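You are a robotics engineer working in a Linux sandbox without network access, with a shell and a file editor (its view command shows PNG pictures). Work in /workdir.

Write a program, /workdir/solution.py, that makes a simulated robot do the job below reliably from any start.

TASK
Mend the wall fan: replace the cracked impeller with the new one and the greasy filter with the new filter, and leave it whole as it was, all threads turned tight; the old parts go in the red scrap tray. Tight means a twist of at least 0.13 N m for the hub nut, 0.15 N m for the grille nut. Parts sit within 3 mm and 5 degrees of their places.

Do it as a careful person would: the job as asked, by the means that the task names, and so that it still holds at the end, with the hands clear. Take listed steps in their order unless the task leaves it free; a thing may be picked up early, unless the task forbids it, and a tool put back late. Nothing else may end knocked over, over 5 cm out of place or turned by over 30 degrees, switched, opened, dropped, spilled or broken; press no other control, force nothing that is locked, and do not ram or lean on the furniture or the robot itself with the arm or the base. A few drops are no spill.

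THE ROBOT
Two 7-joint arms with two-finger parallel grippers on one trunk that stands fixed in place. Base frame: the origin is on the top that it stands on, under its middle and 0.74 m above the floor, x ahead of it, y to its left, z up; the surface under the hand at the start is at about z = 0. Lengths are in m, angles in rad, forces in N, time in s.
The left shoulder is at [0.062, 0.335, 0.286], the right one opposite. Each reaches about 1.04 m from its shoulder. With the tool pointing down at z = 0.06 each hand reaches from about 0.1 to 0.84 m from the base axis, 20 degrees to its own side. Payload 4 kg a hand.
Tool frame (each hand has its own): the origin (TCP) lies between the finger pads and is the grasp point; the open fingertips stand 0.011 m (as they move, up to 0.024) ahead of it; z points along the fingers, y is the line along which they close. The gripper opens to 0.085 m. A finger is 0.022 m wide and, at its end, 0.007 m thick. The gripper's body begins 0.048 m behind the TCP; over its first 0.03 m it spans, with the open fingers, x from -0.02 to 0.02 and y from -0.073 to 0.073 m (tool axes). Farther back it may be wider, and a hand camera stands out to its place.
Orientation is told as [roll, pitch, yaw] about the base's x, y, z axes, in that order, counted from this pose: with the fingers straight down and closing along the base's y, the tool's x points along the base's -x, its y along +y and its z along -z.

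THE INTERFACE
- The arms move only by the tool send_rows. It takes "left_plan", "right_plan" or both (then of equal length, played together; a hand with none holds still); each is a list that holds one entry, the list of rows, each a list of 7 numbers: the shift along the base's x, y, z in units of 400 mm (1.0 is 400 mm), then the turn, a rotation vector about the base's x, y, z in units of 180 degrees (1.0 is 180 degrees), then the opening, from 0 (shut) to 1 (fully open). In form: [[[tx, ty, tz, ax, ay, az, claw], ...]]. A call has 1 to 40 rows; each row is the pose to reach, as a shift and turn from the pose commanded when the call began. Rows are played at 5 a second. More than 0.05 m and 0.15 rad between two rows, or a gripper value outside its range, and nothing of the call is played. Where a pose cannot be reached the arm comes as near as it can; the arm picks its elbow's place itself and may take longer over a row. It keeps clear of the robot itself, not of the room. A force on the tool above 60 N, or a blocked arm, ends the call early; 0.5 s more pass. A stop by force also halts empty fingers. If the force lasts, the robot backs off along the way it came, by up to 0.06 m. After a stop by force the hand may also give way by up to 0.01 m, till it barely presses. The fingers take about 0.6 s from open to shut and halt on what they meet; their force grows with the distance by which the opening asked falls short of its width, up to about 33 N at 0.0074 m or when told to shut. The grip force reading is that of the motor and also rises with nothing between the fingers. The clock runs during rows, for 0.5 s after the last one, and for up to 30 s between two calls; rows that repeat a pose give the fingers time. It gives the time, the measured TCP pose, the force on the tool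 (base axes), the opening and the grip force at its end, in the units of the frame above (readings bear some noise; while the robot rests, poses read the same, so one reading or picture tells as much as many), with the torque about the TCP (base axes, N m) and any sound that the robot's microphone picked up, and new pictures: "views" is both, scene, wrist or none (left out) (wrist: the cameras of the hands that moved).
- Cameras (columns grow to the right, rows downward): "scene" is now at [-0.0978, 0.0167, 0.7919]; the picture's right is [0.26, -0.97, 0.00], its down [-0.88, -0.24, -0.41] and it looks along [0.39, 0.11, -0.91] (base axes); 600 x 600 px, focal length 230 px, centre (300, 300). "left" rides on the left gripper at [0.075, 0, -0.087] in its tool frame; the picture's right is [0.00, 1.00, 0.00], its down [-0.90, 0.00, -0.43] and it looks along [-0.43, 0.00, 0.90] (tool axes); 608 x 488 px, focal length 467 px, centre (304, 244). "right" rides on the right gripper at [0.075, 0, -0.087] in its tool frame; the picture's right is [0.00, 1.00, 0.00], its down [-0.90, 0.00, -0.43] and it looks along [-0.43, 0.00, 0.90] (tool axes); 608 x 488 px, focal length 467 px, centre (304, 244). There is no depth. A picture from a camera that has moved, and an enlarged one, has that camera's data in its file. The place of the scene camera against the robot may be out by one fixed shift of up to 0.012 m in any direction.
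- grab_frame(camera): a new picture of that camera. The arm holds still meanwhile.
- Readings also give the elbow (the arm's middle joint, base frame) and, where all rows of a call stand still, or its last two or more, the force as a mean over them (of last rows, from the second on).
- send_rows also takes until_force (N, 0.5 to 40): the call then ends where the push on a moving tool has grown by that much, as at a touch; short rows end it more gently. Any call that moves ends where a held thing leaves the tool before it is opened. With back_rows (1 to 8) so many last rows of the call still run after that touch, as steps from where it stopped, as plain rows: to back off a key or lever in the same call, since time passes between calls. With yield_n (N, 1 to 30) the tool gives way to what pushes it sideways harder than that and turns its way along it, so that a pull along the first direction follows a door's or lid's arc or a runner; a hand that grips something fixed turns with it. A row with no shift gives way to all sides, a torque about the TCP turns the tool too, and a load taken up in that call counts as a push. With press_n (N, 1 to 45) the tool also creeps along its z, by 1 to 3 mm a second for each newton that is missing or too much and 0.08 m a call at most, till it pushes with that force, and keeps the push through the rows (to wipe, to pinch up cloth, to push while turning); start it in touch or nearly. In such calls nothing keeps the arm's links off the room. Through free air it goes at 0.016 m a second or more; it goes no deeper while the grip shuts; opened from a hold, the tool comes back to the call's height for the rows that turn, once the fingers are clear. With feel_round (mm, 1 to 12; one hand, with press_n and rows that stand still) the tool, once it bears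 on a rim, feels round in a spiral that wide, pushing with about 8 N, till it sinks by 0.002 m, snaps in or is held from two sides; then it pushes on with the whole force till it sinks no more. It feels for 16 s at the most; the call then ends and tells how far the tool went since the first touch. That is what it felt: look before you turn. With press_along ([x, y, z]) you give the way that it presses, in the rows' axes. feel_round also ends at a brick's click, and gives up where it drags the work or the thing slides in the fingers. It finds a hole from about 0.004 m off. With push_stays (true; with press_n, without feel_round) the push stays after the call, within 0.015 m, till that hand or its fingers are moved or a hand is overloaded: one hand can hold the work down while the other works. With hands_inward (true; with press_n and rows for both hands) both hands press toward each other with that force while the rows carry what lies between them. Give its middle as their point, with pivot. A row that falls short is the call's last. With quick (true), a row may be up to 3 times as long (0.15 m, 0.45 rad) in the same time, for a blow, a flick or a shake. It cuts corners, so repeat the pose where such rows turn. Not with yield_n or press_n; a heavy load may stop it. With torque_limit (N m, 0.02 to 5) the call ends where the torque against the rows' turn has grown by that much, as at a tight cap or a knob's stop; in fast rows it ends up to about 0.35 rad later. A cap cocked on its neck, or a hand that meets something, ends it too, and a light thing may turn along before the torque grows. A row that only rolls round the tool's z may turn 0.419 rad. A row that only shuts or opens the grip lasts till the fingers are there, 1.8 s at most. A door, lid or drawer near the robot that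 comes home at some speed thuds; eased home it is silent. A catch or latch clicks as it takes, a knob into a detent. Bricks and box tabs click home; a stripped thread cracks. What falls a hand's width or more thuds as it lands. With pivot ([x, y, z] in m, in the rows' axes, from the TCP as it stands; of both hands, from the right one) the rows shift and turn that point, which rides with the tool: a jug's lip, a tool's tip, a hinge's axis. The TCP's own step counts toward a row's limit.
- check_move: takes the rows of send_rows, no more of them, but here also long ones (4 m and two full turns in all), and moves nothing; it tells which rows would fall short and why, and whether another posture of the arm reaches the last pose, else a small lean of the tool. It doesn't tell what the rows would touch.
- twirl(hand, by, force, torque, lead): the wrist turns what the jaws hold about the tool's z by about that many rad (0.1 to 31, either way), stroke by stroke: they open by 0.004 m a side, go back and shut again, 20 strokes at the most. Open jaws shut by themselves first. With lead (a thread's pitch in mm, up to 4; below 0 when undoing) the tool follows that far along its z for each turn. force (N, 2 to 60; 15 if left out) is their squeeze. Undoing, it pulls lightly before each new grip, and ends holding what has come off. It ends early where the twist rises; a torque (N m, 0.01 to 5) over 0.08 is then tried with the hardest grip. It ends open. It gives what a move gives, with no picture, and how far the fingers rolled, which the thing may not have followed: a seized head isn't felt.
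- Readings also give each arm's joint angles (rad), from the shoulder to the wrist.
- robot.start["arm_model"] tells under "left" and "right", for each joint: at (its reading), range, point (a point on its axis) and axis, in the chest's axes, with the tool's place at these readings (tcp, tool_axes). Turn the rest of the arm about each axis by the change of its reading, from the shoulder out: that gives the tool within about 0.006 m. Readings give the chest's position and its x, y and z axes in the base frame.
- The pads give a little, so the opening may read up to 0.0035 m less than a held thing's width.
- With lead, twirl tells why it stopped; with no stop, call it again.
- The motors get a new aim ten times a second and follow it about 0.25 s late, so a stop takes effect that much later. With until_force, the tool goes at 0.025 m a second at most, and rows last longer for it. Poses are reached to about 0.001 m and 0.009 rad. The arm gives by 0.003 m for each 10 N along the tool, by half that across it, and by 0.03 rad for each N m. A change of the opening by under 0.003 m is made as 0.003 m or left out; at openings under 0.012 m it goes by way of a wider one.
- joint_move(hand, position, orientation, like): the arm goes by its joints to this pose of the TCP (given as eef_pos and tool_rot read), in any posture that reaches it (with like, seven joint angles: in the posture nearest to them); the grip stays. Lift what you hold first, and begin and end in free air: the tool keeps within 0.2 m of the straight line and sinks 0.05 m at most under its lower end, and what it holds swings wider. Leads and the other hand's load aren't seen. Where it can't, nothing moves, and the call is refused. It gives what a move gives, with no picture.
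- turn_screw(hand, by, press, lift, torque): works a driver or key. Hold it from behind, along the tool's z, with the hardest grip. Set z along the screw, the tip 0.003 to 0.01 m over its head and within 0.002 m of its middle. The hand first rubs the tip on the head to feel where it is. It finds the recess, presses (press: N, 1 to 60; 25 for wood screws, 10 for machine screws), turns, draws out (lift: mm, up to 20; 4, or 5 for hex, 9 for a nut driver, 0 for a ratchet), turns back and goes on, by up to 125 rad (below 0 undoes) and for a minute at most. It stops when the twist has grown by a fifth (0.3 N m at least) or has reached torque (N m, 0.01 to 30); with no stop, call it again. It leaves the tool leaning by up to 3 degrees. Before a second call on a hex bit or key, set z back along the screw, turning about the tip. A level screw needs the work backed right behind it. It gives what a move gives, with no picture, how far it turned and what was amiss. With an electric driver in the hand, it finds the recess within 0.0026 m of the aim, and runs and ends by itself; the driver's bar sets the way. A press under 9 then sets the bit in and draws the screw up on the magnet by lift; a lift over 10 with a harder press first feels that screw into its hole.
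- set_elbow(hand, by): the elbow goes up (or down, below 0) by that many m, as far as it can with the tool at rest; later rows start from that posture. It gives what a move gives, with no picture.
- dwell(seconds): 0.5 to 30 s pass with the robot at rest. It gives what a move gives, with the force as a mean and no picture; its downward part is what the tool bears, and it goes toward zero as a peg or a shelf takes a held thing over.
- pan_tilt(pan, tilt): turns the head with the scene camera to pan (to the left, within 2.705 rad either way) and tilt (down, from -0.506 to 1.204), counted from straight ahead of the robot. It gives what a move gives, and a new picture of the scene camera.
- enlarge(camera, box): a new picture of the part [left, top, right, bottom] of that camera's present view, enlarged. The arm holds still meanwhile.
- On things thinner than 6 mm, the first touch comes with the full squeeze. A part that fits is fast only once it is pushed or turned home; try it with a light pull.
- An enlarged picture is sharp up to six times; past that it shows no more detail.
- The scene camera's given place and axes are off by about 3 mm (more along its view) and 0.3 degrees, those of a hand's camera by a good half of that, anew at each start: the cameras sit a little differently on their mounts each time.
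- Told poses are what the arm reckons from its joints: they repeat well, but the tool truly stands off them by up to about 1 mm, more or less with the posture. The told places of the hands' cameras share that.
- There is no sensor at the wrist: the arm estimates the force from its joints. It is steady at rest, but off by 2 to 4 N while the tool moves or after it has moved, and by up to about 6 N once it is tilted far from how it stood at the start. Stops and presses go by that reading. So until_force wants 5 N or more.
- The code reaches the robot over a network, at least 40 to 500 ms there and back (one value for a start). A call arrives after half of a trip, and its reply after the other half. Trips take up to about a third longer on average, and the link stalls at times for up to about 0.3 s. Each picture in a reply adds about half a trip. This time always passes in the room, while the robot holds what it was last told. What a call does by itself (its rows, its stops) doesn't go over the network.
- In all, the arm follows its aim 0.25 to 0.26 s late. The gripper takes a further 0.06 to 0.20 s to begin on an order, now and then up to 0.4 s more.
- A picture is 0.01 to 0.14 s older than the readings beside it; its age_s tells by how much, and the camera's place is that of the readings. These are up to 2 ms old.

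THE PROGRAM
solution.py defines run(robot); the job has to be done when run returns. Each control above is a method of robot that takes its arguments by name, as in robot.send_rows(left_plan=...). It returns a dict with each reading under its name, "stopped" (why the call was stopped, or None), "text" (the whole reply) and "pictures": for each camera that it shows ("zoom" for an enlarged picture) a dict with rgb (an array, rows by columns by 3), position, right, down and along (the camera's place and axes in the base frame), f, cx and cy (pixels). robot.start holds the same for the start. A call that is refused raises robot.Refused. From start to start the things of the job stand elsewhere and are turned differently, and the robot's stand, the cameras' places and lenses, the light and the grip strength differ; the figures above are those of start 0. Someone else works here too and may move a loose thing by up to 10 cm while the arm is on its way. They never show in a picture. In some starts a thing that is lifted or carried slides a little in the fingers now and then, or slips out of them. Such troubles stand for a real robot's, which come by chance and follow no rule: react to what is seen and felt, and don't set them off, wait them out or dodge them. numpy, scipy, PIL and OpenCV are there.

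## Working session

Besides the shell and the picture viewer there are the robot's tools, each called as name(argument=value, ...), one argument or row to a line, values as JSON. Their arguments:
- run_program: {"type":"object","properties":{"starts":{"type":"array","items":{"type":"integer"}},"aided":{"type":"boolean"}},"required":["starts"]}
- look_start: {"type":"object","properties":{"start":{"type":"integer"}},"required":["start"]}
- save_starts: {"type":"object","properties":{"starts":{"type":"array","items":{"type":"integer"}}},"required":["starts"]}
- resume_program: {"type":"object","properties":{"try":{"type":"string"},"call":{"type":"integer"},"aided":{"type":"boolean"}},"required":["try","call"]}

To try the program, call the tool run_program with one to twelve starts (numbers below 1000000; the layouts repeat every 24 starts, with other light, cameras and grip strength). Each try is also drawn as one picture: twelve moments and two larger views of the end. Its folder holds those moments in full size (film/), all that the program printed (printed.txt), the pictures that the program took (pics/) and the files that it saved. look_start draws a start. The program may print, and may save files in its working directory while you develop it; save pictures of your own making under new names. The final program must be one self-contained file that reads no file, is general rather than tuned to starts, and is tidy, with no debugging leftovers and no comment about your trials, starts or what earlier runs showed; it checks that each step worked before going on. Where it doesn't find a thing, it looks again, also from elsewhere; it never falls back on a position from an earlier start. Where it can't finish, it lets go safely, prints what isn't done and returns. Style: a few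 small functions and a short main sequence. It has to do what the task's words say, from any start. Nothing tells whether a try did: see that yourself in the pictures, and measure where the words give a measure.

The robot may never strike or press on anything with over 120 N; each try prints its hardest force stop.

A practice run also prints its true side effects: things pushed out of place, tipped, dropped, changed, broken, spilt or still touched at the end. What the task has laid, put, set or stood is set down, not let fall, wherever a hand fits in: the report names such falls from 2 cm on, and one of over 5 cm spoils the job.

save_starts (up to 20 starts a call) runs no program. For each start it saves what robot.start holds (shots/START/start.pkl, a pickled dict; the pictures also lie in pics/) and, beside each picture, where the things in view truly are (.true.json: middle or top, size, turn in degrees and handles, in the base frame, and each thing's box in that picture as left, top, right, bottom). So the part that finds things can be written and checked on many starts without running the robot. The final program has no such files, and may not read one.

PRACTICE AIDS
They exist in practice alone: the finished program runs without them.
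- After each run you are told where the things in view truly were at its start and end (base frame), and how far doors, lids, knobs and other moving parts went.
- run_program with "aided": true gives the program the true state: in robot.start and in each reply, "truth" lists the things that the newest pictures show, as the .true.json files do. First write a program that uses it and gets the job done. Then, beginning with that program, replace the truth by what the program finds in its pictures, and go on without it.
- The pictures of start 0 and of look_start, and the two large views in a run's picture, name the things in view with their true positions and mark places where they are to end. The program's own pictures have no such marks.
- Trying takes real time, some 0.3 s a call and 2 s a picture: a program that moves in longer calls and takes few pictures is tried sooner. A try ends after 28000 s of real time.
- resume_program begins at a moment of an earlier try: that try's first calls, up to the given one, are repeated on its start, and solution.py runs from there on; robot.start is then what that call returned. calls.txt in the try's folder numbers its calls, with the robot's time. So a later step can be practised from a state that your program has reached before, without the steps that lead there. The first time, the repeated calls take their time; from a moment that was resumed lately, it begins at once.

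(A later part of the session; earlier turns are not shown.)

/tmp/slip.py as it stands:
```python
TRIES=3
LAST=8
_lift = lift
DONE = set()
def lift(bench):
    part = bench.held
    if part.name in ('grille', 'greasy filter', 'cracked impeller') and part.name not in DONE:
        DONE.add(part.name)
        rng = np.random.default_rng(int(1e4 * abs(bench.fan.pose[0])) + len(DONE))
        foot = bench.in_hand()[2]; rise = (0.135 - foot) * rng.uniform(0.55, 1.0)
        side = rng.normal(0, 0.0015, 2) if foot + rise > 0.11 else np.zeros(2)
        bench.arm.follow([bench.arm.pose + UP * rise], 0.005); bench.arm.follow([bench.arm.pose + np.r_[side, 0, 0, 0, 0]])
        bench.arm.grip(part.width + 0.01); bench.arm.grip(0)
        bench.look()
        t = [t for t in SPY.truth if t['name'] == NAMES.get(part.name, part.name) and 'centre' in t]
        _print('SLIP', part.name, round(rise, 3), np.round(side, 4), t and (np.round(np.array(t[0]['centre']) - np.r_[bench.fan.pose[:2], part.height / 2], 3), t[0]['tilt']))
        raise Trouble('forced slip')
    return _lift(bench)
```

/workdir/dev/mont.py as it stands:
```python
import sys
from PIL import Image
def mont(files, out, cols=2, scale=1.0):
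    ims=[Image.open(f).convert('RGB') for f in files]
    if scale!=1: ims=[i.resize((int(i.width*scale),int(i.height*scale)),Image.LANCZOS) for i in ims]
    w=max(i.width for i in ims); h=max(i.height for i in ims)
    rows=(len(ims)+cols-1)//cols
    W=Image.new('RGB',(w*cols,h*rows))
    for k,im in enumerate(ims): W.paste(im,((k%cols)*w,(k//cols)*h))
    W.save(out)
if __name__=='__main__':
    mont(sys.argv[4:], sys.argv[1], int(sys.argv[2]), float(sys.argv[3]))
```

```bash
cd /workdir && cat src/b_parts* src/d_arm*; ls dev; cat dev/build.sh dev/far.py dev/resume.py dev/logger.py
```

```text
# ---------------------------------------------------------------- the things and what they look like

# Weights of red, green and blue under which a thing stands out from what lies beside it.
LIGHT, PALE, BLUE, RED, OLIVE, WOOD = np.array(
    [[.33, .33, .33], [-.6, 0, 1], [-.4, 0, .4], [.6, -.8, 0], [-1.1, 2, -.9], [-.3, 1, -.7]])
STUDS = 0.074


def edges(corners, colour, top, bottom=None, step=0.005):
    """Samples [x, y, top, bottom, outward normal, colour] along a line that has that colour on its left.

    Where its side faces the camera, an edge is seen at the height `bottom`, else at `top`.
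    """
    corners, rows = np.c_[corners, np.broadcast_to(top, len(corners))], []
    for a, b in zip(corners, corners[1:]):
        count = int(np.ceil(apart(a, b) / step))
        for x, y, z in a + (b - a) * (np.arange(count)[:, None] + 0.5) / count:
            rows.append([x, y, z, z if bottom is None else bottom, *turned((b - a)[:2] / apart(a, b), -PI / 2), *colour])
    return np.array(rows)


def box(half_x, half_y, y=0.0):
    return np.array([(1, -1), (1, 1), (-1, 1), (-1, -1), (1, -1)]) * (half_x, half_y) + (0, y)


def ring(radius):
    return turned([radius * 1.005, 0], np.linspace(0, 2 * PI, 33))


def grille_outline(top):
    slots = [(side * (a + b) / 2, (b - a) / 2) for a, b in ((.0195, .0255), (.0325, .0395), (.0465, .0535), (.0605, .066))
             for side in (-1, 1)]
    sides = [edges(box(0.064, half, y), -LIGHT, top, step=0.008) for y, half in slots]
    ends = [edges([(x, y - x / 40), (x, y + x / 40)], -LIGHT, top, step=0.001) for y, _ in slots for x in (-0.064, 0.064)]
    return np.vstack([edges(box(0.085, 0.085), PALE, top, 0), *sides, *ends])


def filter_outline(colour):
    pads = np.vstack([edges(box(0.055, 0.026, y), colour, 0.006) for y in (-0.029, 0.029)])
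    return pads[np.linalg.norm(pads[:, :2], axis=1) > 0.028]


def impeller_outline(colour, with_bore):
    blade = np.array([(.0226, -.0084, .0055), (.0458, -.0155, .0028), (.0508, -.0126, .0037), (.0529, -.0008, .0079),
                      (.0511, .0098, .0115), (.0464, .0127, .0119), (.0231, .0077, .0100)])
    blades = [edges(turned(blade[:, :2], k * 2 * PI / 7), colour, blade[:, 2]) for k in range(7)]
    return np.vstack(blades + [edges(ring(0.0043)[::2], -LIGHT, 0.0245)] * with_bore)


def side_outline(profile, colour):
    """Of a nut with these radii at these heights that lies on its side, its top toward x."""
    half = np.array([(z - 0.0114, -radius) for radius, z in profile])
    rows = edges(np.vstack([half, half[::-1] * (1, -1), half[:1]]), colour, 0, step=0.002)
    radii = np.interp(rows[:, 0], half[:, 0], -half[:, 1])
    rows[:, 2:4] = radii.max() + np.outer(np.sqrt(np.maximum(radii ** 2 - rows[:, 1] ** 2, 0.05 * radii ** 2)), (1, -1))
    return rows


CLOSED_FAN = grille_outline(0.099)
OPEN_FAN = np.vstack([edges(box(0.085, 0.085), PALE, 0.079, 0), edges(box(0.064, 0.064), -LIGHT, 0.079)])


@dataclass(eq=False)
class Thing:
    """Something on the table. Its footprint is a box with these half sizes, widened all round by the radius."""
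    name: str
    half: tuple
    radius: float
    height: float
    outline: np.ndarray = None
    period: float = PI          # turned by this it looks the same; 0 if it is round
    pinch: float = 0.0          # how far over its foot the pads hold it
    width: float = 0.0          # how wide it is there
    seat: tuple = None          # its place in the fan: how far along the line of the studs, and how high
    pitch: float = 0.0          # of its thread
    travel: float = 0.0         # how far it goes down its thread
    ramp: float = 1e-6          # how far behind its front it reaches its height
    lies: tuple = ()            # a nut's outlines when it stands, lies on its side and lies upside down
    lie: int = 0                # which of these it does; 1 also for an impeller that is held by a blade
    offset: float = 0.0         # how far from its middle, along the hand's x, it is held then
    tone: callable = None       # tells which pixels of the fan have a nut's colour
    fitted: bool = False
    pose: np.ndarray = None

    def set_lie(self, lie):
        if self.lies:
            self.lie, self.outline = lie, self.lies[lie]
            self.half, self.radius, self.period = ((self.width / 2,) * 2, 0, 2 * PI) if lie == 1 else ((0, 0), self.width / 2, 0)

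    def pinch_at(self, lean):
        """How high a leaning hand holds it, so that the lower corner of the fingertips stays clear."""
        return self.pinch + 0.011 * abs(np.sin(lean)) - 0.0045 * (1 - np.cos(lean))

    def own(self, xy):
        return turned(xy[..., :2] - self.pose[:2], -self.pose[3])

    def distance(self, xy):
        return np.linalg.norm(np.maximum(abs(self.own(xy)) - self.half, 0), axis=-1) - self.radius

    def holds(self, xy, margin=0.0):
        return (abs(self.own(xy)) <= np.array(self.half) - margin).all(-1)

    def top_at(self, xy, margin):
        share = np.clip((self.own(xy)[..., 0] + self.half[0] + self.radius + margin) / self.ramp, 0, 1)
        return np.where(self.distance(xy) < margin, self.pose[2] + self.height * share, -np.inf)

    def footprint(self, z=0.0, margin=0.0):
        """Own points all over its footprint."""
        if self.radius:
            xy = np.vstack([ring(self.radius + margin)[::3], (0, 0)])
        else:
            xy = np.stack(np.meshgrid(*[np.linspace(-h - margin, h + margin, 5) for h in self.half]), -1).reshape(-1, 2)
        return np.c_[xy, np.full(len(xy), z)]

    def hull(self, pose, margin):
        """Points that enclose it when it is at this pose."""
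        front = self.footprint(0, margin)
        back = front[front[:, 0] + self.half[0] + self.radius + 2 * margin > self.ramp] + (0, 0, self.height)
        return placed(np.vstack([front, back]), pose)


def dark(rgb):
    return rgb.mean(-1) < 0.62 * np.percentile(rgb.mean(-1), 75)


def orange(rgb):
    red, green, blue = np.moveaxis(rgb, -1, 0)
    return (red > 1.17 * green) & (abs((green - blue) - 0.34 * (red - blue)) < 0.16 * (red - blue))


def make_filter(name, colour, fitted):
    return Thing(name, (0.062, 0.062), 0, 0.021, filter_outline(colour), PI, 0.012, 0.012, (0, 0.072), fitted=fitted)


def make_impeller(name, colour, fitted):
    return Thing(name, (0, 0), 0.053, 0.024, impeller_outline(colour, not fitted), 2 * PI / 7, 0.018, 0.040, (0, 0.028), fitted=fitted)


def make_grille_nut(x):
    colour = -0.7 * LIGHT
    bore = edges(ring(0.0037)[::2], colour, 0.016)
    lies = (np.vstack([edges(ring(0.0132), colour, 0.016, 0.006), bore]),
            side_outline([(0.0085, 0), (0.0085, 0.004), (0.0132, 0.006), (0.0132, 0.016)], colour),
            np.vstack([edges(ring(0.0132), colour, 0.010, 0), bore]))
    return Thing('grille nut', (0, 0), 0.0135, 0.016, lies[0], 0, 0.0065, 0.027, (x, 0.099), 0.001, 0.0061,
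                 lies=lies, tone=dark, fitted=True)


def make_hub_nut():
    lies = (edges(ring(0.0128), RED, 0.0145, 0),
            side_outline([(0.0131, -0.0002), (0.0131, 0.0137), (0.0092, 0.0165), (0.004, 0.0182)], RED),
            np.vstack([edges(ring(0.0131), RED, 0.018, 0.005), edges(ring(0.0044)[::2], -LIGHT, 0.018)]))
    return Thing('hub nut', (0, 0), 0.013, 0.018, lies[0], 0, 0.0065, 0.026, (0, 0.052), 0.00125, 0.0068,
                 lies=lies, tone=orange, fitted=True)


def make_leaflet():
    corners = [(0.051, 0.21), (-0.0965, 0.21), (-0.0965, -0.21), (0.051, -0.21), (0.051, 0.21)]
    outline = edges(corners, PALE, [0.265, 0, 0, 0.265, 0.265], step=0.008)
    return Thing('leaflet', (0.0965, 0.21), 0, 0.265, outline, 2 * PI, ramp=0.147)


# ---------------------------------------------------------------- the arms

TCP, WRIST = [(0, 0, 0.02)], [(0, 0, 0.3295)]   # over the pinch
CAMERA = (-0.08, 0, 0.085)                      # the middle of its underside
UPPER_ARM = 1.34                                # in lengths of the forearm
FOLDED, STRETCHED = 0.253, 0.725                # limits for the distance from shoulder to wrist
TURN_LOW, TURN_HIGH = -5.4, -0.9                # how far the hand's yaw, counted from the arm's heading, goes with ease


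def mirrored(rows):
    return np.array([(sx * x, sy * y, z) for x, y, z in rows for sx in (-1, 1) for sy in (-1, 1)])


def hand_shape(opening):
    """Own points on the outside of a hand: fingers, body and camera."""
    y = opening / 2
    gripper = [(.011, y + .008, -.0045), (.015, y + .02, .026), (.02, .073, .068), (.02, .035, .068), (.04, .04, .11), (.05, .05, .2)]
    return np.vstack([mirrored(gripper), mirrored([(.022, .025, 0)]) + CAMERA])


def finger_shapes(opening):
    """Sets of own points whose hulls cover the fingers as the hand's camera sees them."""
    y = opening / 2
    pad = [(x, y + dy, z) for x in (-.013, .013) for dy in (-.002, .010) for z in (-.006, .045)]
    link = [(x, dy, z) for x in (-.017, .017)
            for dy, z in ((y + .004, .018), (y + .02, .022), (y - .002, .06), (.075, .055), (.075, .07))]
    return [np.array(shape) * (1, side, 1) for shape in (pad, link) for side in (-1, 1)]


class Arm:
    def __init__(self, robot, side):
        self.robot, self.side = robot, side
        self.shoulder = np.array(robot.start['arm_model'][side]['point'][1]) + robot.start['chest position']
        self.read(robot.start)
        self.opening = self.width

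    def read(self, reply):
        roll, pitch, yaw = reply[self.side + '_tool_rot']
        pose = np.r_[reply[self.side + '_eef_pos'], yaw, pitch, roll]
        pose[:3] = placed(np.negative(TCP), pose)[0]
        self.joints = reply[self.side + '_joint angles']
        about = self.heading(pose) - PI + self.joints[6] * (1 if self.side == 'right' else -1)
        pose[3] = about + wrap(yaw - about)
        self.pose, self.width, self.elbow = pose, reply[self.side + '_width'], np.array(reply[self.side + '_elbow'])
        return reply['stopped']

    def heading(self, pose):
        return np.arctan2(pose[..., 1] - self.shoulder[1], pose[..., 0] - self.shoulder[0])

    def polar(self, pose):
        """A hand's pose as [radius, heading, z, yaw from the heading, pitch, roll] about the shoulder."""
        return np.r_[apart(pose, self.shoulder), self.heading(pose), pose[2], pose[3] - self.heading(pose), pose[4:]]

    def cartesian(self, polar):
        pose = np.array(polar, float)
        pose[..., 3] += pose[..., 1]
        pose[..., :2] = self.shoulder[:2] + turned(pose[..., :2] * (1, 0), pose[..., 1])
        return pose

    def wrist(self, poses):
        """The wrist's place from the shoulder at each of these poses."""
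        return placed(WRIST, poses)[..., 0, :] - self.shoulder

    def reaches(self, poses, margin=-1e-6):
        span = np.linalg.norm(self.wrist(poses), axis=-1)
        off_body = apart(placed([(0, 0, 0.1), CAMERA], poses), self.shoulder) - margin > (0.14, 0.1)
        off_pole = (poses[..., 1] > 0.03) | (self.heading(poses) > -1.8)
        return (span > FOLDED + margin) & (span < STRETCHED - margin) & off_body.all(-1) & off_pole

    def play(self, poses, openings=None, **stops):
        """Go through these poses; tell whether one of the stops asked for ended the move."""
        openings = np.broadcast_to(self.opening if openings is None else openings, len(poses))
        for k in range(0, len(poses), 40):
            rows = [[*(placed(TCP, pose) - placed(TCP, self.pose))[0] / 0.4,
                     *(attitude(pose) * attitude(self.pose).inv()).as_rotvec() / PI, min(opening / 0.085, 1)]
                    for pose, opening in zip(poses[k:k + 40], openings[k:k + 40])]
            stopped = self.read(self.robot.send_rows(**{self.side + '_plan': [np.array(rows).tolist()]}, **stops))
            self.opening, last = openings[k:k + 40][-1], poses[k:k + 40][-1]
            if self.opening == 0 and (self.width < 0.006 or 'left the tool' in str(stopped)):
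                raise Trouble('there is nothing between the fingers')
            if stopped and not stops:
                raise Trouble(stopped)
            if stopped:
                return True
            if gap(self.pose, last) > 0.012 or abs(wrap(self.pose[3:] - last[3:])).max() > 0.1:
                raise Trouble('the arm fell short of a pose')
        return False

    def follow(self, corners, step=0.04, opening=None, **stops):
        """Go along straight lines through these poses, by no more than `step` a row."""
        corners = np.vstack([self.pose, corners])
        moves = np.diff(corners, axis=0)
        rows = np.maximum(np.linalg.norm(moves[:, :3], axis=1) / step, np.linalg.norm(moves[:, 3:], axis=1) / 0.13)
        rows = np.r_[0, np.cumsum(rows + 1e-6)]
        at = np.linspace(0, rows[-1], int(np.ceil(rows[-1])) + 1)[1:]
        return self.play(np.array([np.interp(at, rows, column) for column in corners.T]).T, opening, **stops)

    def straighten(self):
        """Bring the elbow back into the arm's upright plane, from which it strays as the hand turns or swings.

        The steps are so small that the hand hardly leaves its place.
        """
        pose, joints = self.pose, np.array(self.joints)
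        if abs(joints[2]) < 0.35:
            return
        (x, y, z), bend = self.wrist(pose), joints[3]
        heading, tilt = np.arctan2(y, x), np.arctan2(np.hypot(x, y), z) - np.arctan2(np.sin(bend), UPPER_ARM + np.cos(bend))
        upright = np.array([-heading, tilt, 0, bend, 0, PI - tilt - bend, heading - PI - pose[3]])
        with suppress(self.robot.Refused):
            for like in np.linspace(joints, upright, int(abs(joints[2]) * np.sqrt(2 + 14 * abs(joints[1]))) + 2)[1:]:
                self.read(self.robot.joint_move(hand=self.side, position=placed(TCP, pose)[0].tolist(),
                                                orientation=wrap(pose[:2:-1]).tolist(), like=like.tolist()))

    def grip(self, opening):
        self.play([self.pose], opening)

    def lower(self, goal, beyond=0.0):
        """Go straight down to the goal and so far beyond it, until something is met; give the height over the goal."""
        self.follow([goal + UP * (self.pose[2] - goal[2])])
        heights = np.arange(self.pose[2] - goal[2], 0.008 if beyond else 0, -0.005)[1:]
        heights = np.r_[heights, np.arange(min(0.008, self.pose[2] - goal[2]), -beyond, -0.002) if beyond else [], -beyond]
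        self.play([goal + UP * height for height in heights], until_force=7)
        return self.pose[2] - goal[2]

    def twirl(self, **how):
        """Turn what is between the fingers; give why it ended, and how far the fingers rolled."""
        reply = self.robot.twirl(hand=self.side, **how)
        stopped = self.read(reply) or ''
        self.opening = 0.0 if 'still held' in stopped else self.width
        return stopped, abs(reply['fingers rolled'])

    def raise_high(self):
        """Lift the hand over everything, keeping the arm in the upright plane in which it stands."""
        heading, start = self.heading(self.pose), self.pose
        corners = []
        for radius, z, tip in ((min(apart(start, self.shoulder), 0.5), 0.42, 0), (0.46, 0.6, 0.5), (0.5, 0.78, 1.15)):
            angles = (Rotation.from_rotvec([*turned([0, -tip], heading), 0]) * attitude(start)).as_euler('ZYX')
            corners.append(np.r_[self.cartesian([radius, heading, z, 0, 0, 0])[:3], start[3] + wrap(angles[0] - start[3]), angles[1:]])
        self.follow(corners)

build.sh
camcheck.py
e1.py
e10.py
e11.py
e12.py
e13.py
e14.py
e2.py
e3.py
e4.py
e5.py
e6.py
e7.py
e8.py
e9.py
ev.py
far.py
final.py
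heights.py
jumps.py
lib0.py
lib1.py
logger.py
mock.py
mont.py
moved.py
off.py
plan_view.py
reach.py
rect.py
resume.py
seq.py
show.sh
slides.py
slip.py
slips.py
sub.py
t2.py
t3.py
t4.py
t_hold.py
t_rank.py
t_scene.py
t_survey.py
tip.py
topdown.py
#!/bin/bash
cd /workdir; cat src/[a-h]_*.py > dev/final.py
if [ "$1" = final ]; then cp dev/final.py solution.py; else cat dev/final.py dev/logger.py "$@" > solution.py; fi
def trial(bench, nut):
    for loc in LOCS:
        bench.troubled = True; old = level((0.2, -0.1))
        try:
            if plan_tip(bench, nut, nut.pose) is None:
                S = free_spots(bench, nut, nut.pose, lambda p: all(plan_tip(bench, nut, p + level(turned([0.01, 0], k * PI / 2))) is not None for k in range(4)))[:10]
                pick(bench, nut, lambda: S); set_down(bench, S)
            approach(bench, nut, lambda: plan_tip(bench, nut, nut.pose)); take_hold(bench, nut)
            hands = tipping(nut, bench.arm.pose); bench.arm.follow(hands + UP * 0.015, 0.01); nut.set_lie(1)
            bench.hold = level(hands[-1], 0, hands[-1, 3]), hands[-1]; bench.arm.lower(hands[-1], 0.003); release(bench)
            hover(bench, nut.pose, 0.11); find(bench, nut)
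            T = [level(loc, 0, y) for y in np.random.permutation(np.arange(0, 2 * PI, 0.3))]
            pick(bench, nut, lambda: T); set_down(bench, T)
        except Trouble as t:
            print('staging', loc, t); let_go(bench); set_upright(bench, nut); continue
        print('staged', fm(nut.pose), nut.lie); nut.set_lie(0); nut.pose = old
        for k in range(3):
            try:
                if k: let_go(bench)
                hover(bench, old, 0.2); find(bench, nut); print('found', fm(nut.pose), nut.lie)
                set_upright(bench, nut); print('upright', fm(nut.pose)); break
            except Trouble as t: print('T', t)
        else: return
def take_off(bench, part):
    if part is bench.nuts[1]: trial(bench, bench.nuts[0])
FIRST = LAST = 4
"""resume.py RUN STEP [LAST]: build solution.py that goes on from that step; prints the call number."""
import sys,pickle,base64,zlib,os,subprocess
run,step=sys.argv[1],int(sys.argv[2]); last=int(sys.argv[3]) if len(sys.argv)>3 else 99
n,d=pickle.load(open(f'/workdir/runs/{run}/state{step}.pkl','rb'))
s=pickle.load(open(f"/workdir/shots/{int(run.split('start')[1])%24}/start.pkl",'rb')); s.pop('pictures'); s.pop('text')
open('/tmp/res.py','w').write(f"STATE={base64.b64encode(zlib.compress(pickle.dumps(d)))!r}\nFIRST={step}\nLAST={last}\nCALL0={n}\nSTART={s!r}\n")
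subprocess.run(['/workdir/dev/build.sh','/tmp/res.py',*sys.argv[4:]]); print('call',n)


# ================================================================ development logger
import pickle, time, traceback, base64, zlib
LOG = open('log.txt', 'w')
STATE = None
FRAMES = open('frames.pkl', 'wb')
FIRST = 0
LAST = 99
CALL0 = 0
DEPTH = [0]
def log(*a):
    print(f'[{SPY.n:4d} {SPY.clock:6.1f}]', '  ' * DEPTH[0] + ' '.join(str(x) for x in a), file=LOG, flush=True)
def fm(p, k=1000):
    p = np.asarray(p, float)
    return '(' + ' '.join(f'{v*1000:.1f}' for v in p[:3]) + (' | ' + ' '.join(f'{v:.3f}' for v in p[3:]) if len(p) > 3 else '') + ')'
class Spy:
    def __init__(s, robot):
        s.robot, s.start, s.Refused, s.n, s.clock, s.truth, s.rep = robot, robot.start, robot.Refused, CALL0, robot.start.get('clock', 0), robot.start.get('truth'), robot.start
    def __getattr__(s, name):
        def call(**kw):
            t0 = time.time()
            try: rep = getattr(s.robot, name)(**kw)
            except s.Refused as e:
                log('REFUSED', name, e); raise
            s.n += 1; s.clock = rep.get('clock', s.clock)
            if rep.get('pictures'):
                s.truth = rep.get('truth'); b = BENCH
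                pickle.dump(dict(n=s.n, k=s.n - CALL0, cam=list(rep['pictures']), position=[p['position'] for p in rep['pictures'].values()], truth=s.truth, pose=b.arm.pose, width=b.arm.width, mount=b.mount, held=b.held and (b.held.name, b.in_hand()), things=[(t.name, t.pose, t.fitted) for t in b.things]), FRAMES); FRAMES.flush()
            side = 'right' if 'right_plan' in kw or kw.get('hand') == 'right' else 'left'
            if side + '_eef_pos' in rep and name not in ('grab_frame', 'enlarge'):
                s.rep = rep
                extra = ' | '.join(l[:260] for l in rep['text'].split('\n') if not l.startswith(('left_', 'right_', 'chest', 'head', 'clock', 'left joints', 'right joints', 'truth')))
                what = {k: (len(v[0]) if k.endswith('_plan') else v) for k, v in kw.items() if k not in ('position', 'orientation', 'like', 'hand')}
                log('.', name[:5], ' '.join(f'{k[:5]}={v}' for k, v in what.items()), fm(np.r_[rep[side + '_eef_pos'], rep[side + '_tool_rot'][::-1]]), 'f', rep[side + '_wrist_force'], 'tz', rep[side + '_torque'][2], 'w', rep[side + '_width'], 'el', np.round(rep[side + '_joint angles'], 2), extra)
            return rep
        return call
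NAMES = {'fan': 'fan housing', 'grille': 'fan grille', 'scrap tray': 'red scrap tray'}
def versus(thing, pose):
    if pose is None: return 'None'
    ts = [t for t in SPY.truth or [] if t['name'] == NAMES.get(thing.name, thing.name) and 'centre' in t]
    if not ts: return fm(pose)
    t = min(ts, key=lambda t: apart(np.array(t['centre']), pose))
    half = {'fan': 0.055, 'grille': 0.018, 'scrap tray': 0.0125, 'leaflet': 0.1325}.get(thing.name, thing.height / 2)
    c = placed([(0, 0, half)], pose)[0]
    return f"{fm(pose)} ERR {fm(c - t['centre'])} yaw {np.degrees(wrap(pose[3] - np.radians(t['yaw'] + 90 * (thing.name == 'leaflet')), thing.period or 1e-9)):.1f} tilt {t['tilt']}"
def brief(a):
    return a.name if isinstance(a, Thing) else fm(a) if isinstance(a, np.ndarray) and a.ndim == 1 else f'{a:.4g}' if isinstance(a, float) else str(a) if isinstance(a, (int, str, bool, np.bool_)) or a is None else ''
def traced(f, after=None, quiet=False):
    def g(*a, **k):
        if not quiet: log('>', f.__name__, *[brief(x) for x in a]); DEPTH[0] += 1
        t0 = time.process_time()
        try: r = f(*a, **k)
        except Exception as e:
            if not quiet: log('!', f.__name__, repr(e))
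            raise
        finally:
            if not quiet: DEPTH[0] -= 1
        if after: log('<', f.__name__, after(r, *a), f'{time.process_time() - t0:.1f}s')
        return r
    g.__name__ = f.__name__
    return g
SHARES = []
_fit = fit
def fit(*a, **k):
    r = _fit(*a, **k); SHARES.append(round(float(r[1]), 2)); return r
def shares():
    s = list(SHARES); SHARES.clear(); return s
Bench.see = traced(Bench.see, lambda r, b, v, th, near, rad: f"{th.name} {r} r{rad:.2f} {sorted(shares())[::-1][:4]} {versus(th, th.pose) if r else None}", True)
Bench.spot = traced(Bench.spot, lambda r, b, v, th, near, rad, *a: f'{th.name} z{near[2]:.3f} r{rad:.3f} {shares()} {versus(th, r)}', True)
Bench.spot_fallen = traced(Bench.spot_fallen, lambda r, b, v, th, near, rad, *a: f'{th.name} lie {th.lie} r{rad:.3f} {sorted(shares())[::-1][:6]} {versus(th, r)}', True)
measure_hold = traced(measure_hold, lambda r, b, *a: f'{b.held.name} {shares()} {versus(b.held, b.in_hand())} off {fm(attitude(b.arm.pose).inv().apply(b.in_hand()[:3] - b.arm.pose[:3]))}', True)
find_mount = traced(find_mount, lambda r, *a: f'{fm(r[0])} {versus(BENCH.fan, r[1])}', True)
Arm.lower = traced(Arm.lower, lambda r, a, goal, *x: f'goal {fm(goal)} height {r*1000:.1f}', True)
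for _n in TRACE if 'TRACE' in globals() else 'tip_over set_upright travel hover stand_aside find approach take_hold pick lift release set_down let_go unscrew start_thread tighten lower_into_seat fetch'.split():
    if _n in globals(): globals()[_n] = traced(globals()[_n])
sits_right = traced(sits_right, lambda r, *a: r, True)
_persist = persist
COUNT = [0]
def persist(bench, step, *parts):
    global BENCH
    BENCH = bench; k = COUNT[0]; COUNT[0] += 1
    if k == 0 and STATE: thaw(bench, pickle.loads(zlib.decompress(base64.b64decode(STATE))))
    if k < FIRST or k > LAST: return True
    log('=====', k, step.__name__, *[p.name for p in parts])
    pickle.dump((SPY.n, freeze(bench)), open(f'state{k}.pkl', 'wb'))
    return _persist(bench, step, *parts)
def freeze(b):
    d = {'things': [(t.pose, t.fitted) for t in b.things], 'fixtures': [dict(vars(t)) for t in b.fixtures], 'table': b.table and dict(vars(b.table)),
         'arms': [(a.pose, a.width, a.opening, a.elbow) for a in (b.arm, b.other_arm)],
         'bare': b.bare and {k: v for k, v in vars(b.bare).items() if k != 'image'}}
    d['rest'] = {k: v for k, v in vars(b).items() if v is None and k not in ('table', 'bare') or isinstance(v, (np.ndarray, float, int, bool))}
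    return d
def thaw(b, d):
    for t, (pose, fitted) in zip(b.things, d['things']): t.pose, t.fitted = pose, fitted
    b.set_fitted(b.grille, b.grille.fitted)
    b.fixtures = [Thing(**t) for t in d['fixtures']]; b.table = d['table'] and Thing(**d['table'])
    for a, s in zip((b.arm, b.other_arm), d['arms']): a.pose, a.width, a.opening, a.elbow = s[:4]
    if d['bare']:
        b.bare = View.__new__(View); vars(b.bare).update(d['bare']); b.bare.image = np.zeros(b.bare.clear.shape + (3,), np.float32)
    vars(b).update(d['rest'])
_print = print
def print(*a, **k):
    if 'file' in k: return _print(*a, **k)
    log('PRINT', *a); _print(f'[{SPY.n} {SPY.clock:.0f}s step {COUNT[0]-1}]', *[str(x)[:110] for x in a])
_run = run
def run(robot):
    global SPY
    SPY = Spy(robot)
    if STATE: SPY.start = {**START, **{k: v for k, v in robot.start.items() if k != 'arm_model'}}
    try: _run(SPY)
    except Exception:
        log(traceback.format_exc()); _print(traceback.format_exc()[-600:])
```

```bash
cd /workdir && p=runs/067_start116/pics && python3 dev/mont.py /tmp/m.png 4 0.55 $p/384_left.png $p/389_left.png $p/391_left.png $p/395_left.png $p/398_left.png $p/404_left.png $p/406_left.png $p/410_left.png $p/411_left.png $p/414_left.png $p/417_left.png $p/423_left.png
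```

```text
(no output)
```

View /tmp/m.png

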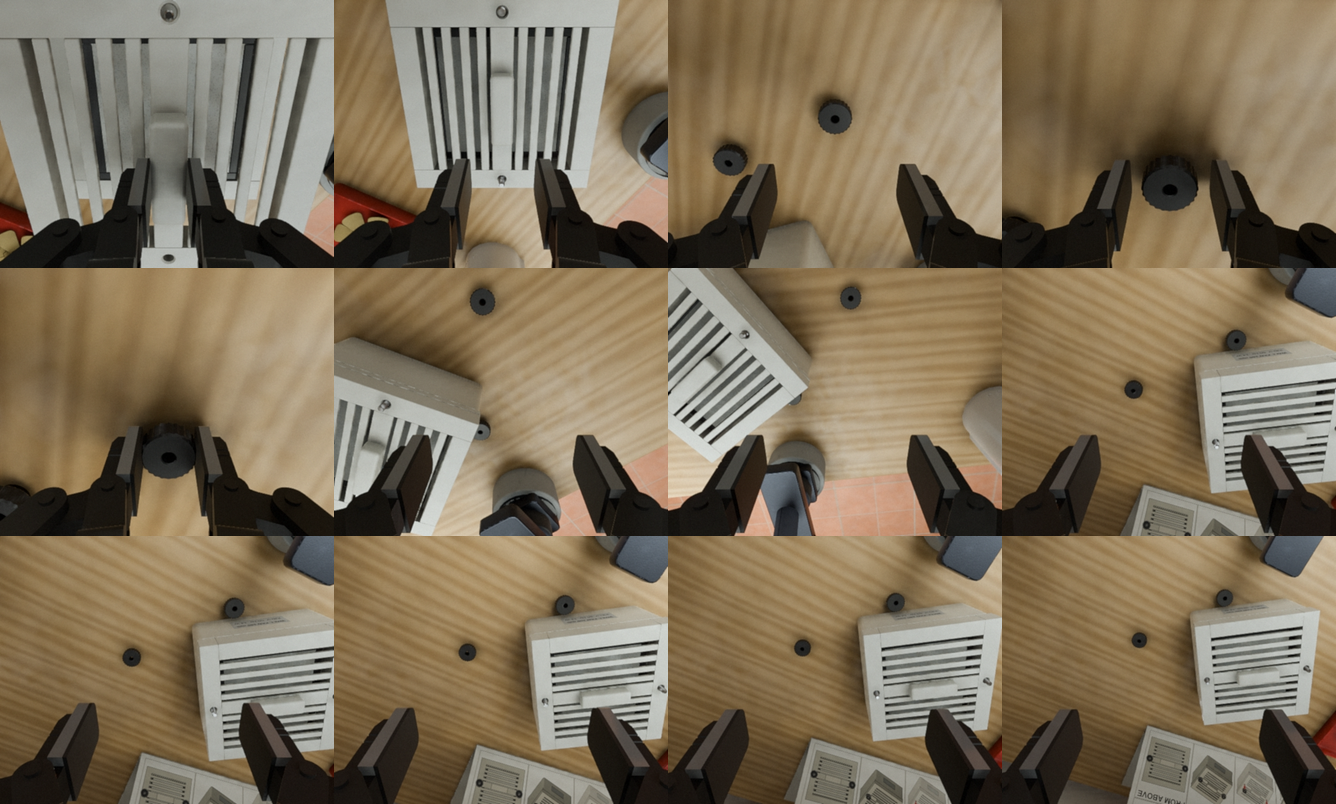

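```bash
cd /workdir && cat dev/off.py dev/mock.py dev/sub.py; cat /tmp/x.py 2>/dev/null; cat dev/slip.py; ls runs | sed 's/_start.*//' | uniq -c | tail -30; ls runs/*/state13.pkl | wc -l; ls runs/*/state13.pkl | sed 's/.*start\([0-9]*\).*/\1/' | awk '{print $1%24}' | sort -n | uniq | tr '\n' ' '
```

```text
import sys,pickle,json,time,glob,os
exec(open('/workdir/dev/final.py').read())
np.set_printoptions(precision=4,suppress=True,linewidth=200)
def load(f):
    j=json.load(open(f[:-4]+'.json')); j=j.get('camera',j) if isinstance(j.get('camera'),dict) else j
    return {**j,'rgb':cv2.imread(f)[...,::-1].copy()}
def draw(im,view,outline,pose,k=1,col=(0,255,0),off=(0,0)):
    for p in view.project(placed(seen_points(outline,pose,view),pose)): cv2.circle(im,tuple(np.round(((p+0.5-off)*k-0.5)*16).astype(int)),16,col,-1,cv2.LINE_AA,4)
def crop(view,pic,c,half,k):
    x,y=np.round(view.project(np.array(c))).astype(int); im=cv2.copyMakeBorder(pic['rgb'],600,600,600,600,0)[y+600-half:y+600+half,x+600-half:x+600+half]
    return cv2.resize(np.uint8(255*(im/255.)**0.6),None,fx=k,fy=k,interpolation=cv2.INTER_CUBIC),np.array([x-half,y-half])
def save(ims,n=4):
    while len(ims)%n: ims.append(ims[0]*0)
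    cv2.imwrite('/tmp/a.png',np.vstack([np.hstack(ims[i:i+n]) for i in range(0,len(ims),n)])[...,::-1])
class Fake: pass
def bench(s=0):
    r=Fake(); r.start=pickle.load(open(f'/workdir/shots/{s%24}/start.pkl','rb')); return Bench(r)
def frames(run):
    out=[]; f=open(f'/workdir/runs/{run}/frames.pkl','rb'); pics={}
    for j in sorted(glob.glob(f'/workdir/runs/{run}/pics/*.json')):
        if not os.path.basename(j).startswith('000'): pics.setdefault(tuple(json.load(open(j))['position']),[]).append(j[:-5]+'.png')
    while True:
        try: r=pickle.load(f)
        except EOFError: return {r['n']:r for r in out}
        c=pics.get(tuple(r['position'][0]),[None]); r['file']=c.pop(0) if len(c)>1 else c[0]; r['run']=run; out.append(r)
def view_of(r):
    pic=load(r['file']); v=View(pic,r['mount'] if r['cam']==['left'] else np.zeros(6))
    if r['cam']==['left']:
        for shape in finger_shapes(r['width']): v.hide(placed(shape,r['pose']))
    return pic,v
NAMES={'fan':'fan housing','grille':'fan grille','scrap tray':'red scrap tray'}
def true_poses(r,th):
    half={'fan':0.055,'grille':0.018,'scrap tray':0.0125,'leaflet':0.1325}.get(th.name,th.height/2)
    return [level(t['centre'],t['centre'][2]-half,np.radians(t['yaw']+90*(th.name=='leaflet'))) for t in r['truth'] or [] if t['name']==NAMES.get(th.name,th.name) and 'centre' in t]
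def overlay(r,th,pose,outline=None):
    pic,v=view_of(r); im=np.uint8(255*(pic['rgb']/255.)**0.7); im[v.clear==0]//=2; o=th.outline if outline is None else outline
    m=match(v,o,pose,3); px=v.project(placed(m[0],pose)); d=abs(((px-m[1])*m[2]).sum(1))
    for p,s,dd,c in zip(px,m[3],d,m[4]):
        cv2.circle(im,tuple(np.round(p*16).astype(int)),24,(90,90,255) if not c else (255,0,0) if s==0 else (255,0,255) if dd>max(1.2,0.0006/v.pixel_size(pose[:3])) else (0,255,0) if s>0.7 else (255,255,0),-1,cv2.LINE_AA,4)
    return im
def thawed(run,k):
    src=open('/workdir/dev/logger.py').read(); exec(src[src.index('def thaw'):src.index('_print = print')],globals())
    b=bench(int(run.split('start')[1])); thaw(b,pickle.load(open(f'/workdir/runs/{run}/state{k}.pkl','rb'))[1]); return b
def restore(b,r):
    for t,(n,p,f) in zip(b.things,r['things']): t.pose,t.fitted=p,f
    b.set_fitted(b.grille,b.grille.fitted)
"""Kinematic mock: perception is replaced by truth, contact by ideal heights."""
import sys,pickle,json,time,os
os.makedirs('/tmp/mock',exist_ok=True); 
src=open('/workdir/dev/final.py').read(); exec(src)
def truth(s):
    T={}
    for f in ('scene','left','right'):
        for t in json.load(open(f'/workdir/shots/{s}/pics/000_{f}.true.json'))['things']:
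            if 'centre' in t: T[t['name']]=t
    return T
class Refused(Exception): pass
class Mock:
    Refused=Refused
    def __init__(m,s):
        m.start=pickle.load(open(f'/workdir/shots/{s}/start.pkl','rb')); m.s=s; m.T=truth(s); m.n=0; m.t=0; m.rep=dict(m.start); m.trace=[]
        m.yaw={}
    def send_rows(m,**kw):
        side='left' if 'left_plan' in kw else 'right'; rows=np.array(kw[side+'_plan'][0]); arm=B.arm if side=='left' else B.other_arm
        assert 1<=len(rows)<=40 and (rows[:,6]>=0).all() and (rows[:,6]<=1).all(), rows
        p0=placed(TCP,arm.pose)[0]; R0=attitude(arm.pose); lp,lR,yaw=p0,R0,arm.pose[3]
        for r in rows:
            p=p0+r[:3]*0.4; R=Rotation.from_rotvec(r[3:6]*PI)*R0; d=(lR.inv()*R).as_rotvec()
            if np.linalg.norm(p-lp)>0.05 or np.linalg.norm(d)>(0.419 if np.linalg.norm(d[:2])<0.01 else 0.15): raise AssertionError(('row too long',p-lp,d))
            e=R.as_euler('ZYX'); yaw+=wrap(e[0]-yaw); lp,lR=p,R
            pose=np.r_[p,yaw,e[1:]]; pose[:3]=placed(np.negative(TCP),pose)[0]
            if side=='left':
                sp=np.linalg.norm(arm.wrist(pose)); rel=yaw-arm.heading(pose)
                if not(0.2435<sp<0.735 and -6.0<rel<-0.3) and B.table is not None: print('  UNREACHABLE',round(sp,3),round(rel,2),np.round(pose,3))
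                m.trace.append(pose)
            if 'until_force' in kw and B.held and kw['until_force']<10:
                h=carried(B.hold[0],B.hold[1],pose); floor=(B.held.seat[1]+B.held.travel if B.held.seat and B.fan.holds(h) else 0.004 if B.tray.holds(h) else 0)
                if h[2]<floor-0.0005: stop='touch'; break
            stop=None
        m.n+=1; m.t+=len(rows)*0.2+0.8
        w=rows[-1,6]*0.085
        if side=='left':
            near=[t for t in B.things if t.pinch and t.pose is not None and (t is B.held or np.linalg.norm(t.pose[:3]+[0,0,t.pinch]-pose[:3])<0.016)]
            if near: w=max(w,min(near,key=lambda t:(t is not B.held,abs(t.pose[2]+t.pinch-pose[2]))).width-0.001)
        rep={**m.rep,'stopped':stop,side+'_eef_pos':list(p),side+'_tool_rot':list(e[::-1]),side+'_width':w,'text':''}
        q=list(rep[side+'_joint angles']); q[2]=0; q[6]=(yaw-arm.heading(pose)+PI)*(1 if side=='right' else -1); rep[side+'_joint angles']=q
        rep[side+'_elbow']=[0,0.46,0.68] if side=='left' else rep['right_elbow']
        m.rep=rep; return rep
    def joint_move(m,hand,position,orientation,like):
        m.n+=1; m.t+=2.5; q=list(m.rep['left_joint angles']); q[6]=like[6]
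        m.rep={**m.rep,'stopped':None,'left_eef_pos':position,'left_tool_rot':orientation,'left_joint angles':q}; return m.rep
    def twirl(m,**kw):
        m.n+=1; m.t+=15
        return {**m.rep,"stopped":"still held" if kw["by"]<0 else "torque","fingers rolled":0.1}
    def grab_frame(m,camera):
        m.n+=1; m.t+=0.3
        p=f'/workdir/runs/017_start{m.s}/log.pkl'
        pic=pickle.load(open(p,'rb'))[0]['pics']['scene'] if camera=='scene' and os.path.exists(p) else m.start['pictures'][camera]
        return {'pictures':{camera:pic}}
NAMES={'fan':'fan housing','grille':'fan grille','scrap tray':'red scrap tray'}
def spot(b,view,thing,near,radius,play=None):
    if thing.pose is not None: return thing.pose.copy()
    t=R.T.get(NAMES.get(thing.name,thing.name))
    if t is None: print('no truth',thing.name); return None
    return level(t['centre'],0,np.radians(t['yaw']+90*(thing.name=='leaflet')))
Bench.best_fit=lambda *a:(spot(*a[:5]),1)
Bench.look=lambda b:(setattr(R,'n',R.n+1),type('V',(),{'hide':lambda *a:None,'through':lambda s,*a:s})())[1]
measure_hold=lambda b,*a:abs(b.arm.pose[4])>0.05 and print('  lean',b.held.name,round(b.arm.pose[4],2),end='')
find_mount=lambda v,o,p:(np.zeros(6)+1e-9,p[0])
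_init=Bench.__init__
def init(b,r):
    global B; B=b; _init(b,r)
Bench.__init__=init
_p=persist
def persist(b,step,*parts):
    n,t,c=R.n,R.t,time.time(); r=_p(b,step,*parts)
    if V: print(f'   {step.__name__} {[p.name for p in parts]} calls {R.n-n} t {R.t-t:.0f} cpu {time.time()-c:.1f}',[np.round(p.pose,3) for p in parts] or np.round(b.fan.pose,3))
    return r
V='-v' in sys.argv
for s in [int(a) for a in sys.argv[1:] if a!='-v']:
    R=Mock(s); t0=time.time(); print('start',s,end=' ',flush=True); run(R); print('   calls',R.n,'t',round(R.t),'cpu',round(time.time()-t0),'moved',B.home is not None and np.round(B.home,2))
    if os.environ.get('DRAW'):
        im=np.full((520,520,3),255,np.uint8); P=lambda xy:np.round(np.c_[260-(xy[:,1]-0.2)*330,400-xy[:,0]*330]).astype('i4')
        for t in [B.table]+B.things+B.fixtures:
            if t is None or t.pose is None or t.name=='wall': continue
            c=np.vstack([ring(t.radius+1e-4)+o for o in box(*t.half)]); c=cv2.convexHull(P(placed(np.c_[c,np.zeros(len(c))],t.pose)))
            cv2.polylines(im,[c],True,{'scrap tray':(0,0,255),'fan':(0,120,0),'table':(0,150,200),'leaflet':(200,0,200)}.get(t.name,(0,0,0)),1)
        if B.table is not None:
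            g=table_grid(B,0.02,[0]); 
            for q,r in zip(P(g),B.room_at(B.hub_nut,g)): cv2.circle(im,tuple(map(int,q)),1,(0,200,0) if r>0.02 else (200,200,200) if r>-1 else (0,0,255),-1)
        if R.trace and os.environ['DRAW']=='2': cv2.polylines(im,[P(np.array(R.trace))],False,(255,150,0),1)
        cv2.putText(im,str(s),(10,30),0,1,(0,0,0)); IMS=globals().get('IMS',[])+[im]
if os.environ.get('DRAW'):
    while len(IMS)%3: IMS.append(IMS[0]*0)
    cv2.imwrite('/tmp/a.png',np.vstack([np.hstack(IMS[i:i+3]) for i in range(0,len(IMS),3)]))
def sub(f,a,b,n=1):
    f='/workdir/src/'+[x for x in __import__('os').listdir('/workdir/src') if x.startswith(f)][0]
    s=open(f).read(); assert a in s,(f,a); assert n==0 or s.count(a)==1,('many',f,a); open(f,'w').write(s.replace(a,b))
LOCS=[(0.513,-0.172),(0.06,0.11),(0.33,-0.39),(0.52,0.82),(0.45,0.42)]
CALL0=87
_thaw0=thaw
def thaw(b,d):
    _thaw0(b,d); b.arm.read(SPY.start); b.arm.opening=b.arm.width
    b.set_fitted(b.nuts[0],False); b.nuts[0].pose=level((0.18,-0.185))
# forced slips: one per step from SLIP_FROM on, at a random distance from the lift-off
TRIES = 4
SLIP = dict(origin=None, dist=None, done=set(), rng=None)
_lift0, _play0 = lift, Arm.play
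def lift(bench):
    s = SLIP
    if s['rng'] is None:
        s['rng'] = np.random.default_rng(); s['first'] = s['rng'].choice(SLIP_FROM)
    k = COUNT[0] - 1; s['origin'] = None
    if k >= s['first'] and k not in s['done'] and bench.held.name != 'fan' and (ONLY is None or bench.held.name in ONLY):
        s['done'].add(k); s['origin'] = bench.arm.pose[:3].copy(); s['part'] = bench.held
        s['dist'] = s['rng'].uniform(*SLIP_AT)
    return _lift0(bench)
def play(self, poses, openings=None, **stops):
    s, b = SLIP, BENCH
    if s['origin'] is not None and b.held is s['part']:
        far = np.linalg.norm(np.array(poses)[:, :3] - s['origin'], axis=1) > s['dist']
        if far.any():
            k = int(far.argmax()); s['origin'] = None; part = b.held
            poses = np.array(poses)[:k + 2]; op = np.zeros(len(poses)); op[max(k - 1, 0):] = part.width + 0.02
            _play0(self, poses, op, **stops)
            with suppress(Trouble): _play0(self, [self.pose], 0)
            s['at'] = b.in_hand(); s['report'] = part
            raise Trouble('forced slip')
    return _play0(self, poses, openings, **stops)
Arm.play = play
_let_go0 = let_go
def let_go(bench):
    part = SLIP.pop('report', None); res = 'NOT FOUND'
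    try:
        r = _let_go0(bench); res = 'found'; return r
    finally:
        if part:
            t = [t for t in SPY.truth or [] if t['name'] == NAMES.get(part.name, part.name) and 'centre' in t]
            t = t and min(t, key=lambda t: apart(np.array(t['centre']), SLIP['at']))
            log('SLIP', part.name, 'from', fm(np.r_[bench.fan.own(SLIP['at']), SLIP['at'][2]]), 'to', t and (fm(np.r_[bench.fan.own(np.array(t['centre'])), t['centre'][2]]), t['tilt']), res, fm(part.pose))
def print(*a, **k):
    if 'file' in k: return _print(*a, **k)
    log('PRINT', *a)
    if 'forced' not in a[0]: _print(f'[{SPY.n} step {COUNT[0]-1}]', str(a[0])[:60])
SLIP_FROM, ONLY = [3, 5, 7, 9, 11], None

SLIP_AT = (0.02, 0.14)
     12 038
      1 039
      1 040
      1 041
      1 042
      1 043
      1 044
      1 045
      1 046
      1 047
      1 048
      1 049
      1 050
      1 051
      6 052
      1 053
      1 054
      6 055
     12 056
      1 057
      1 058
      1 059
     12 060
     12 061
      1 062
      1 063
      1 064
      1 065
     12 066
     12 067
64
0 1 2 3 4 5 6 7 8 9 10 11 12 13 14 15 16 17 18 19 20 21 22 23 
```

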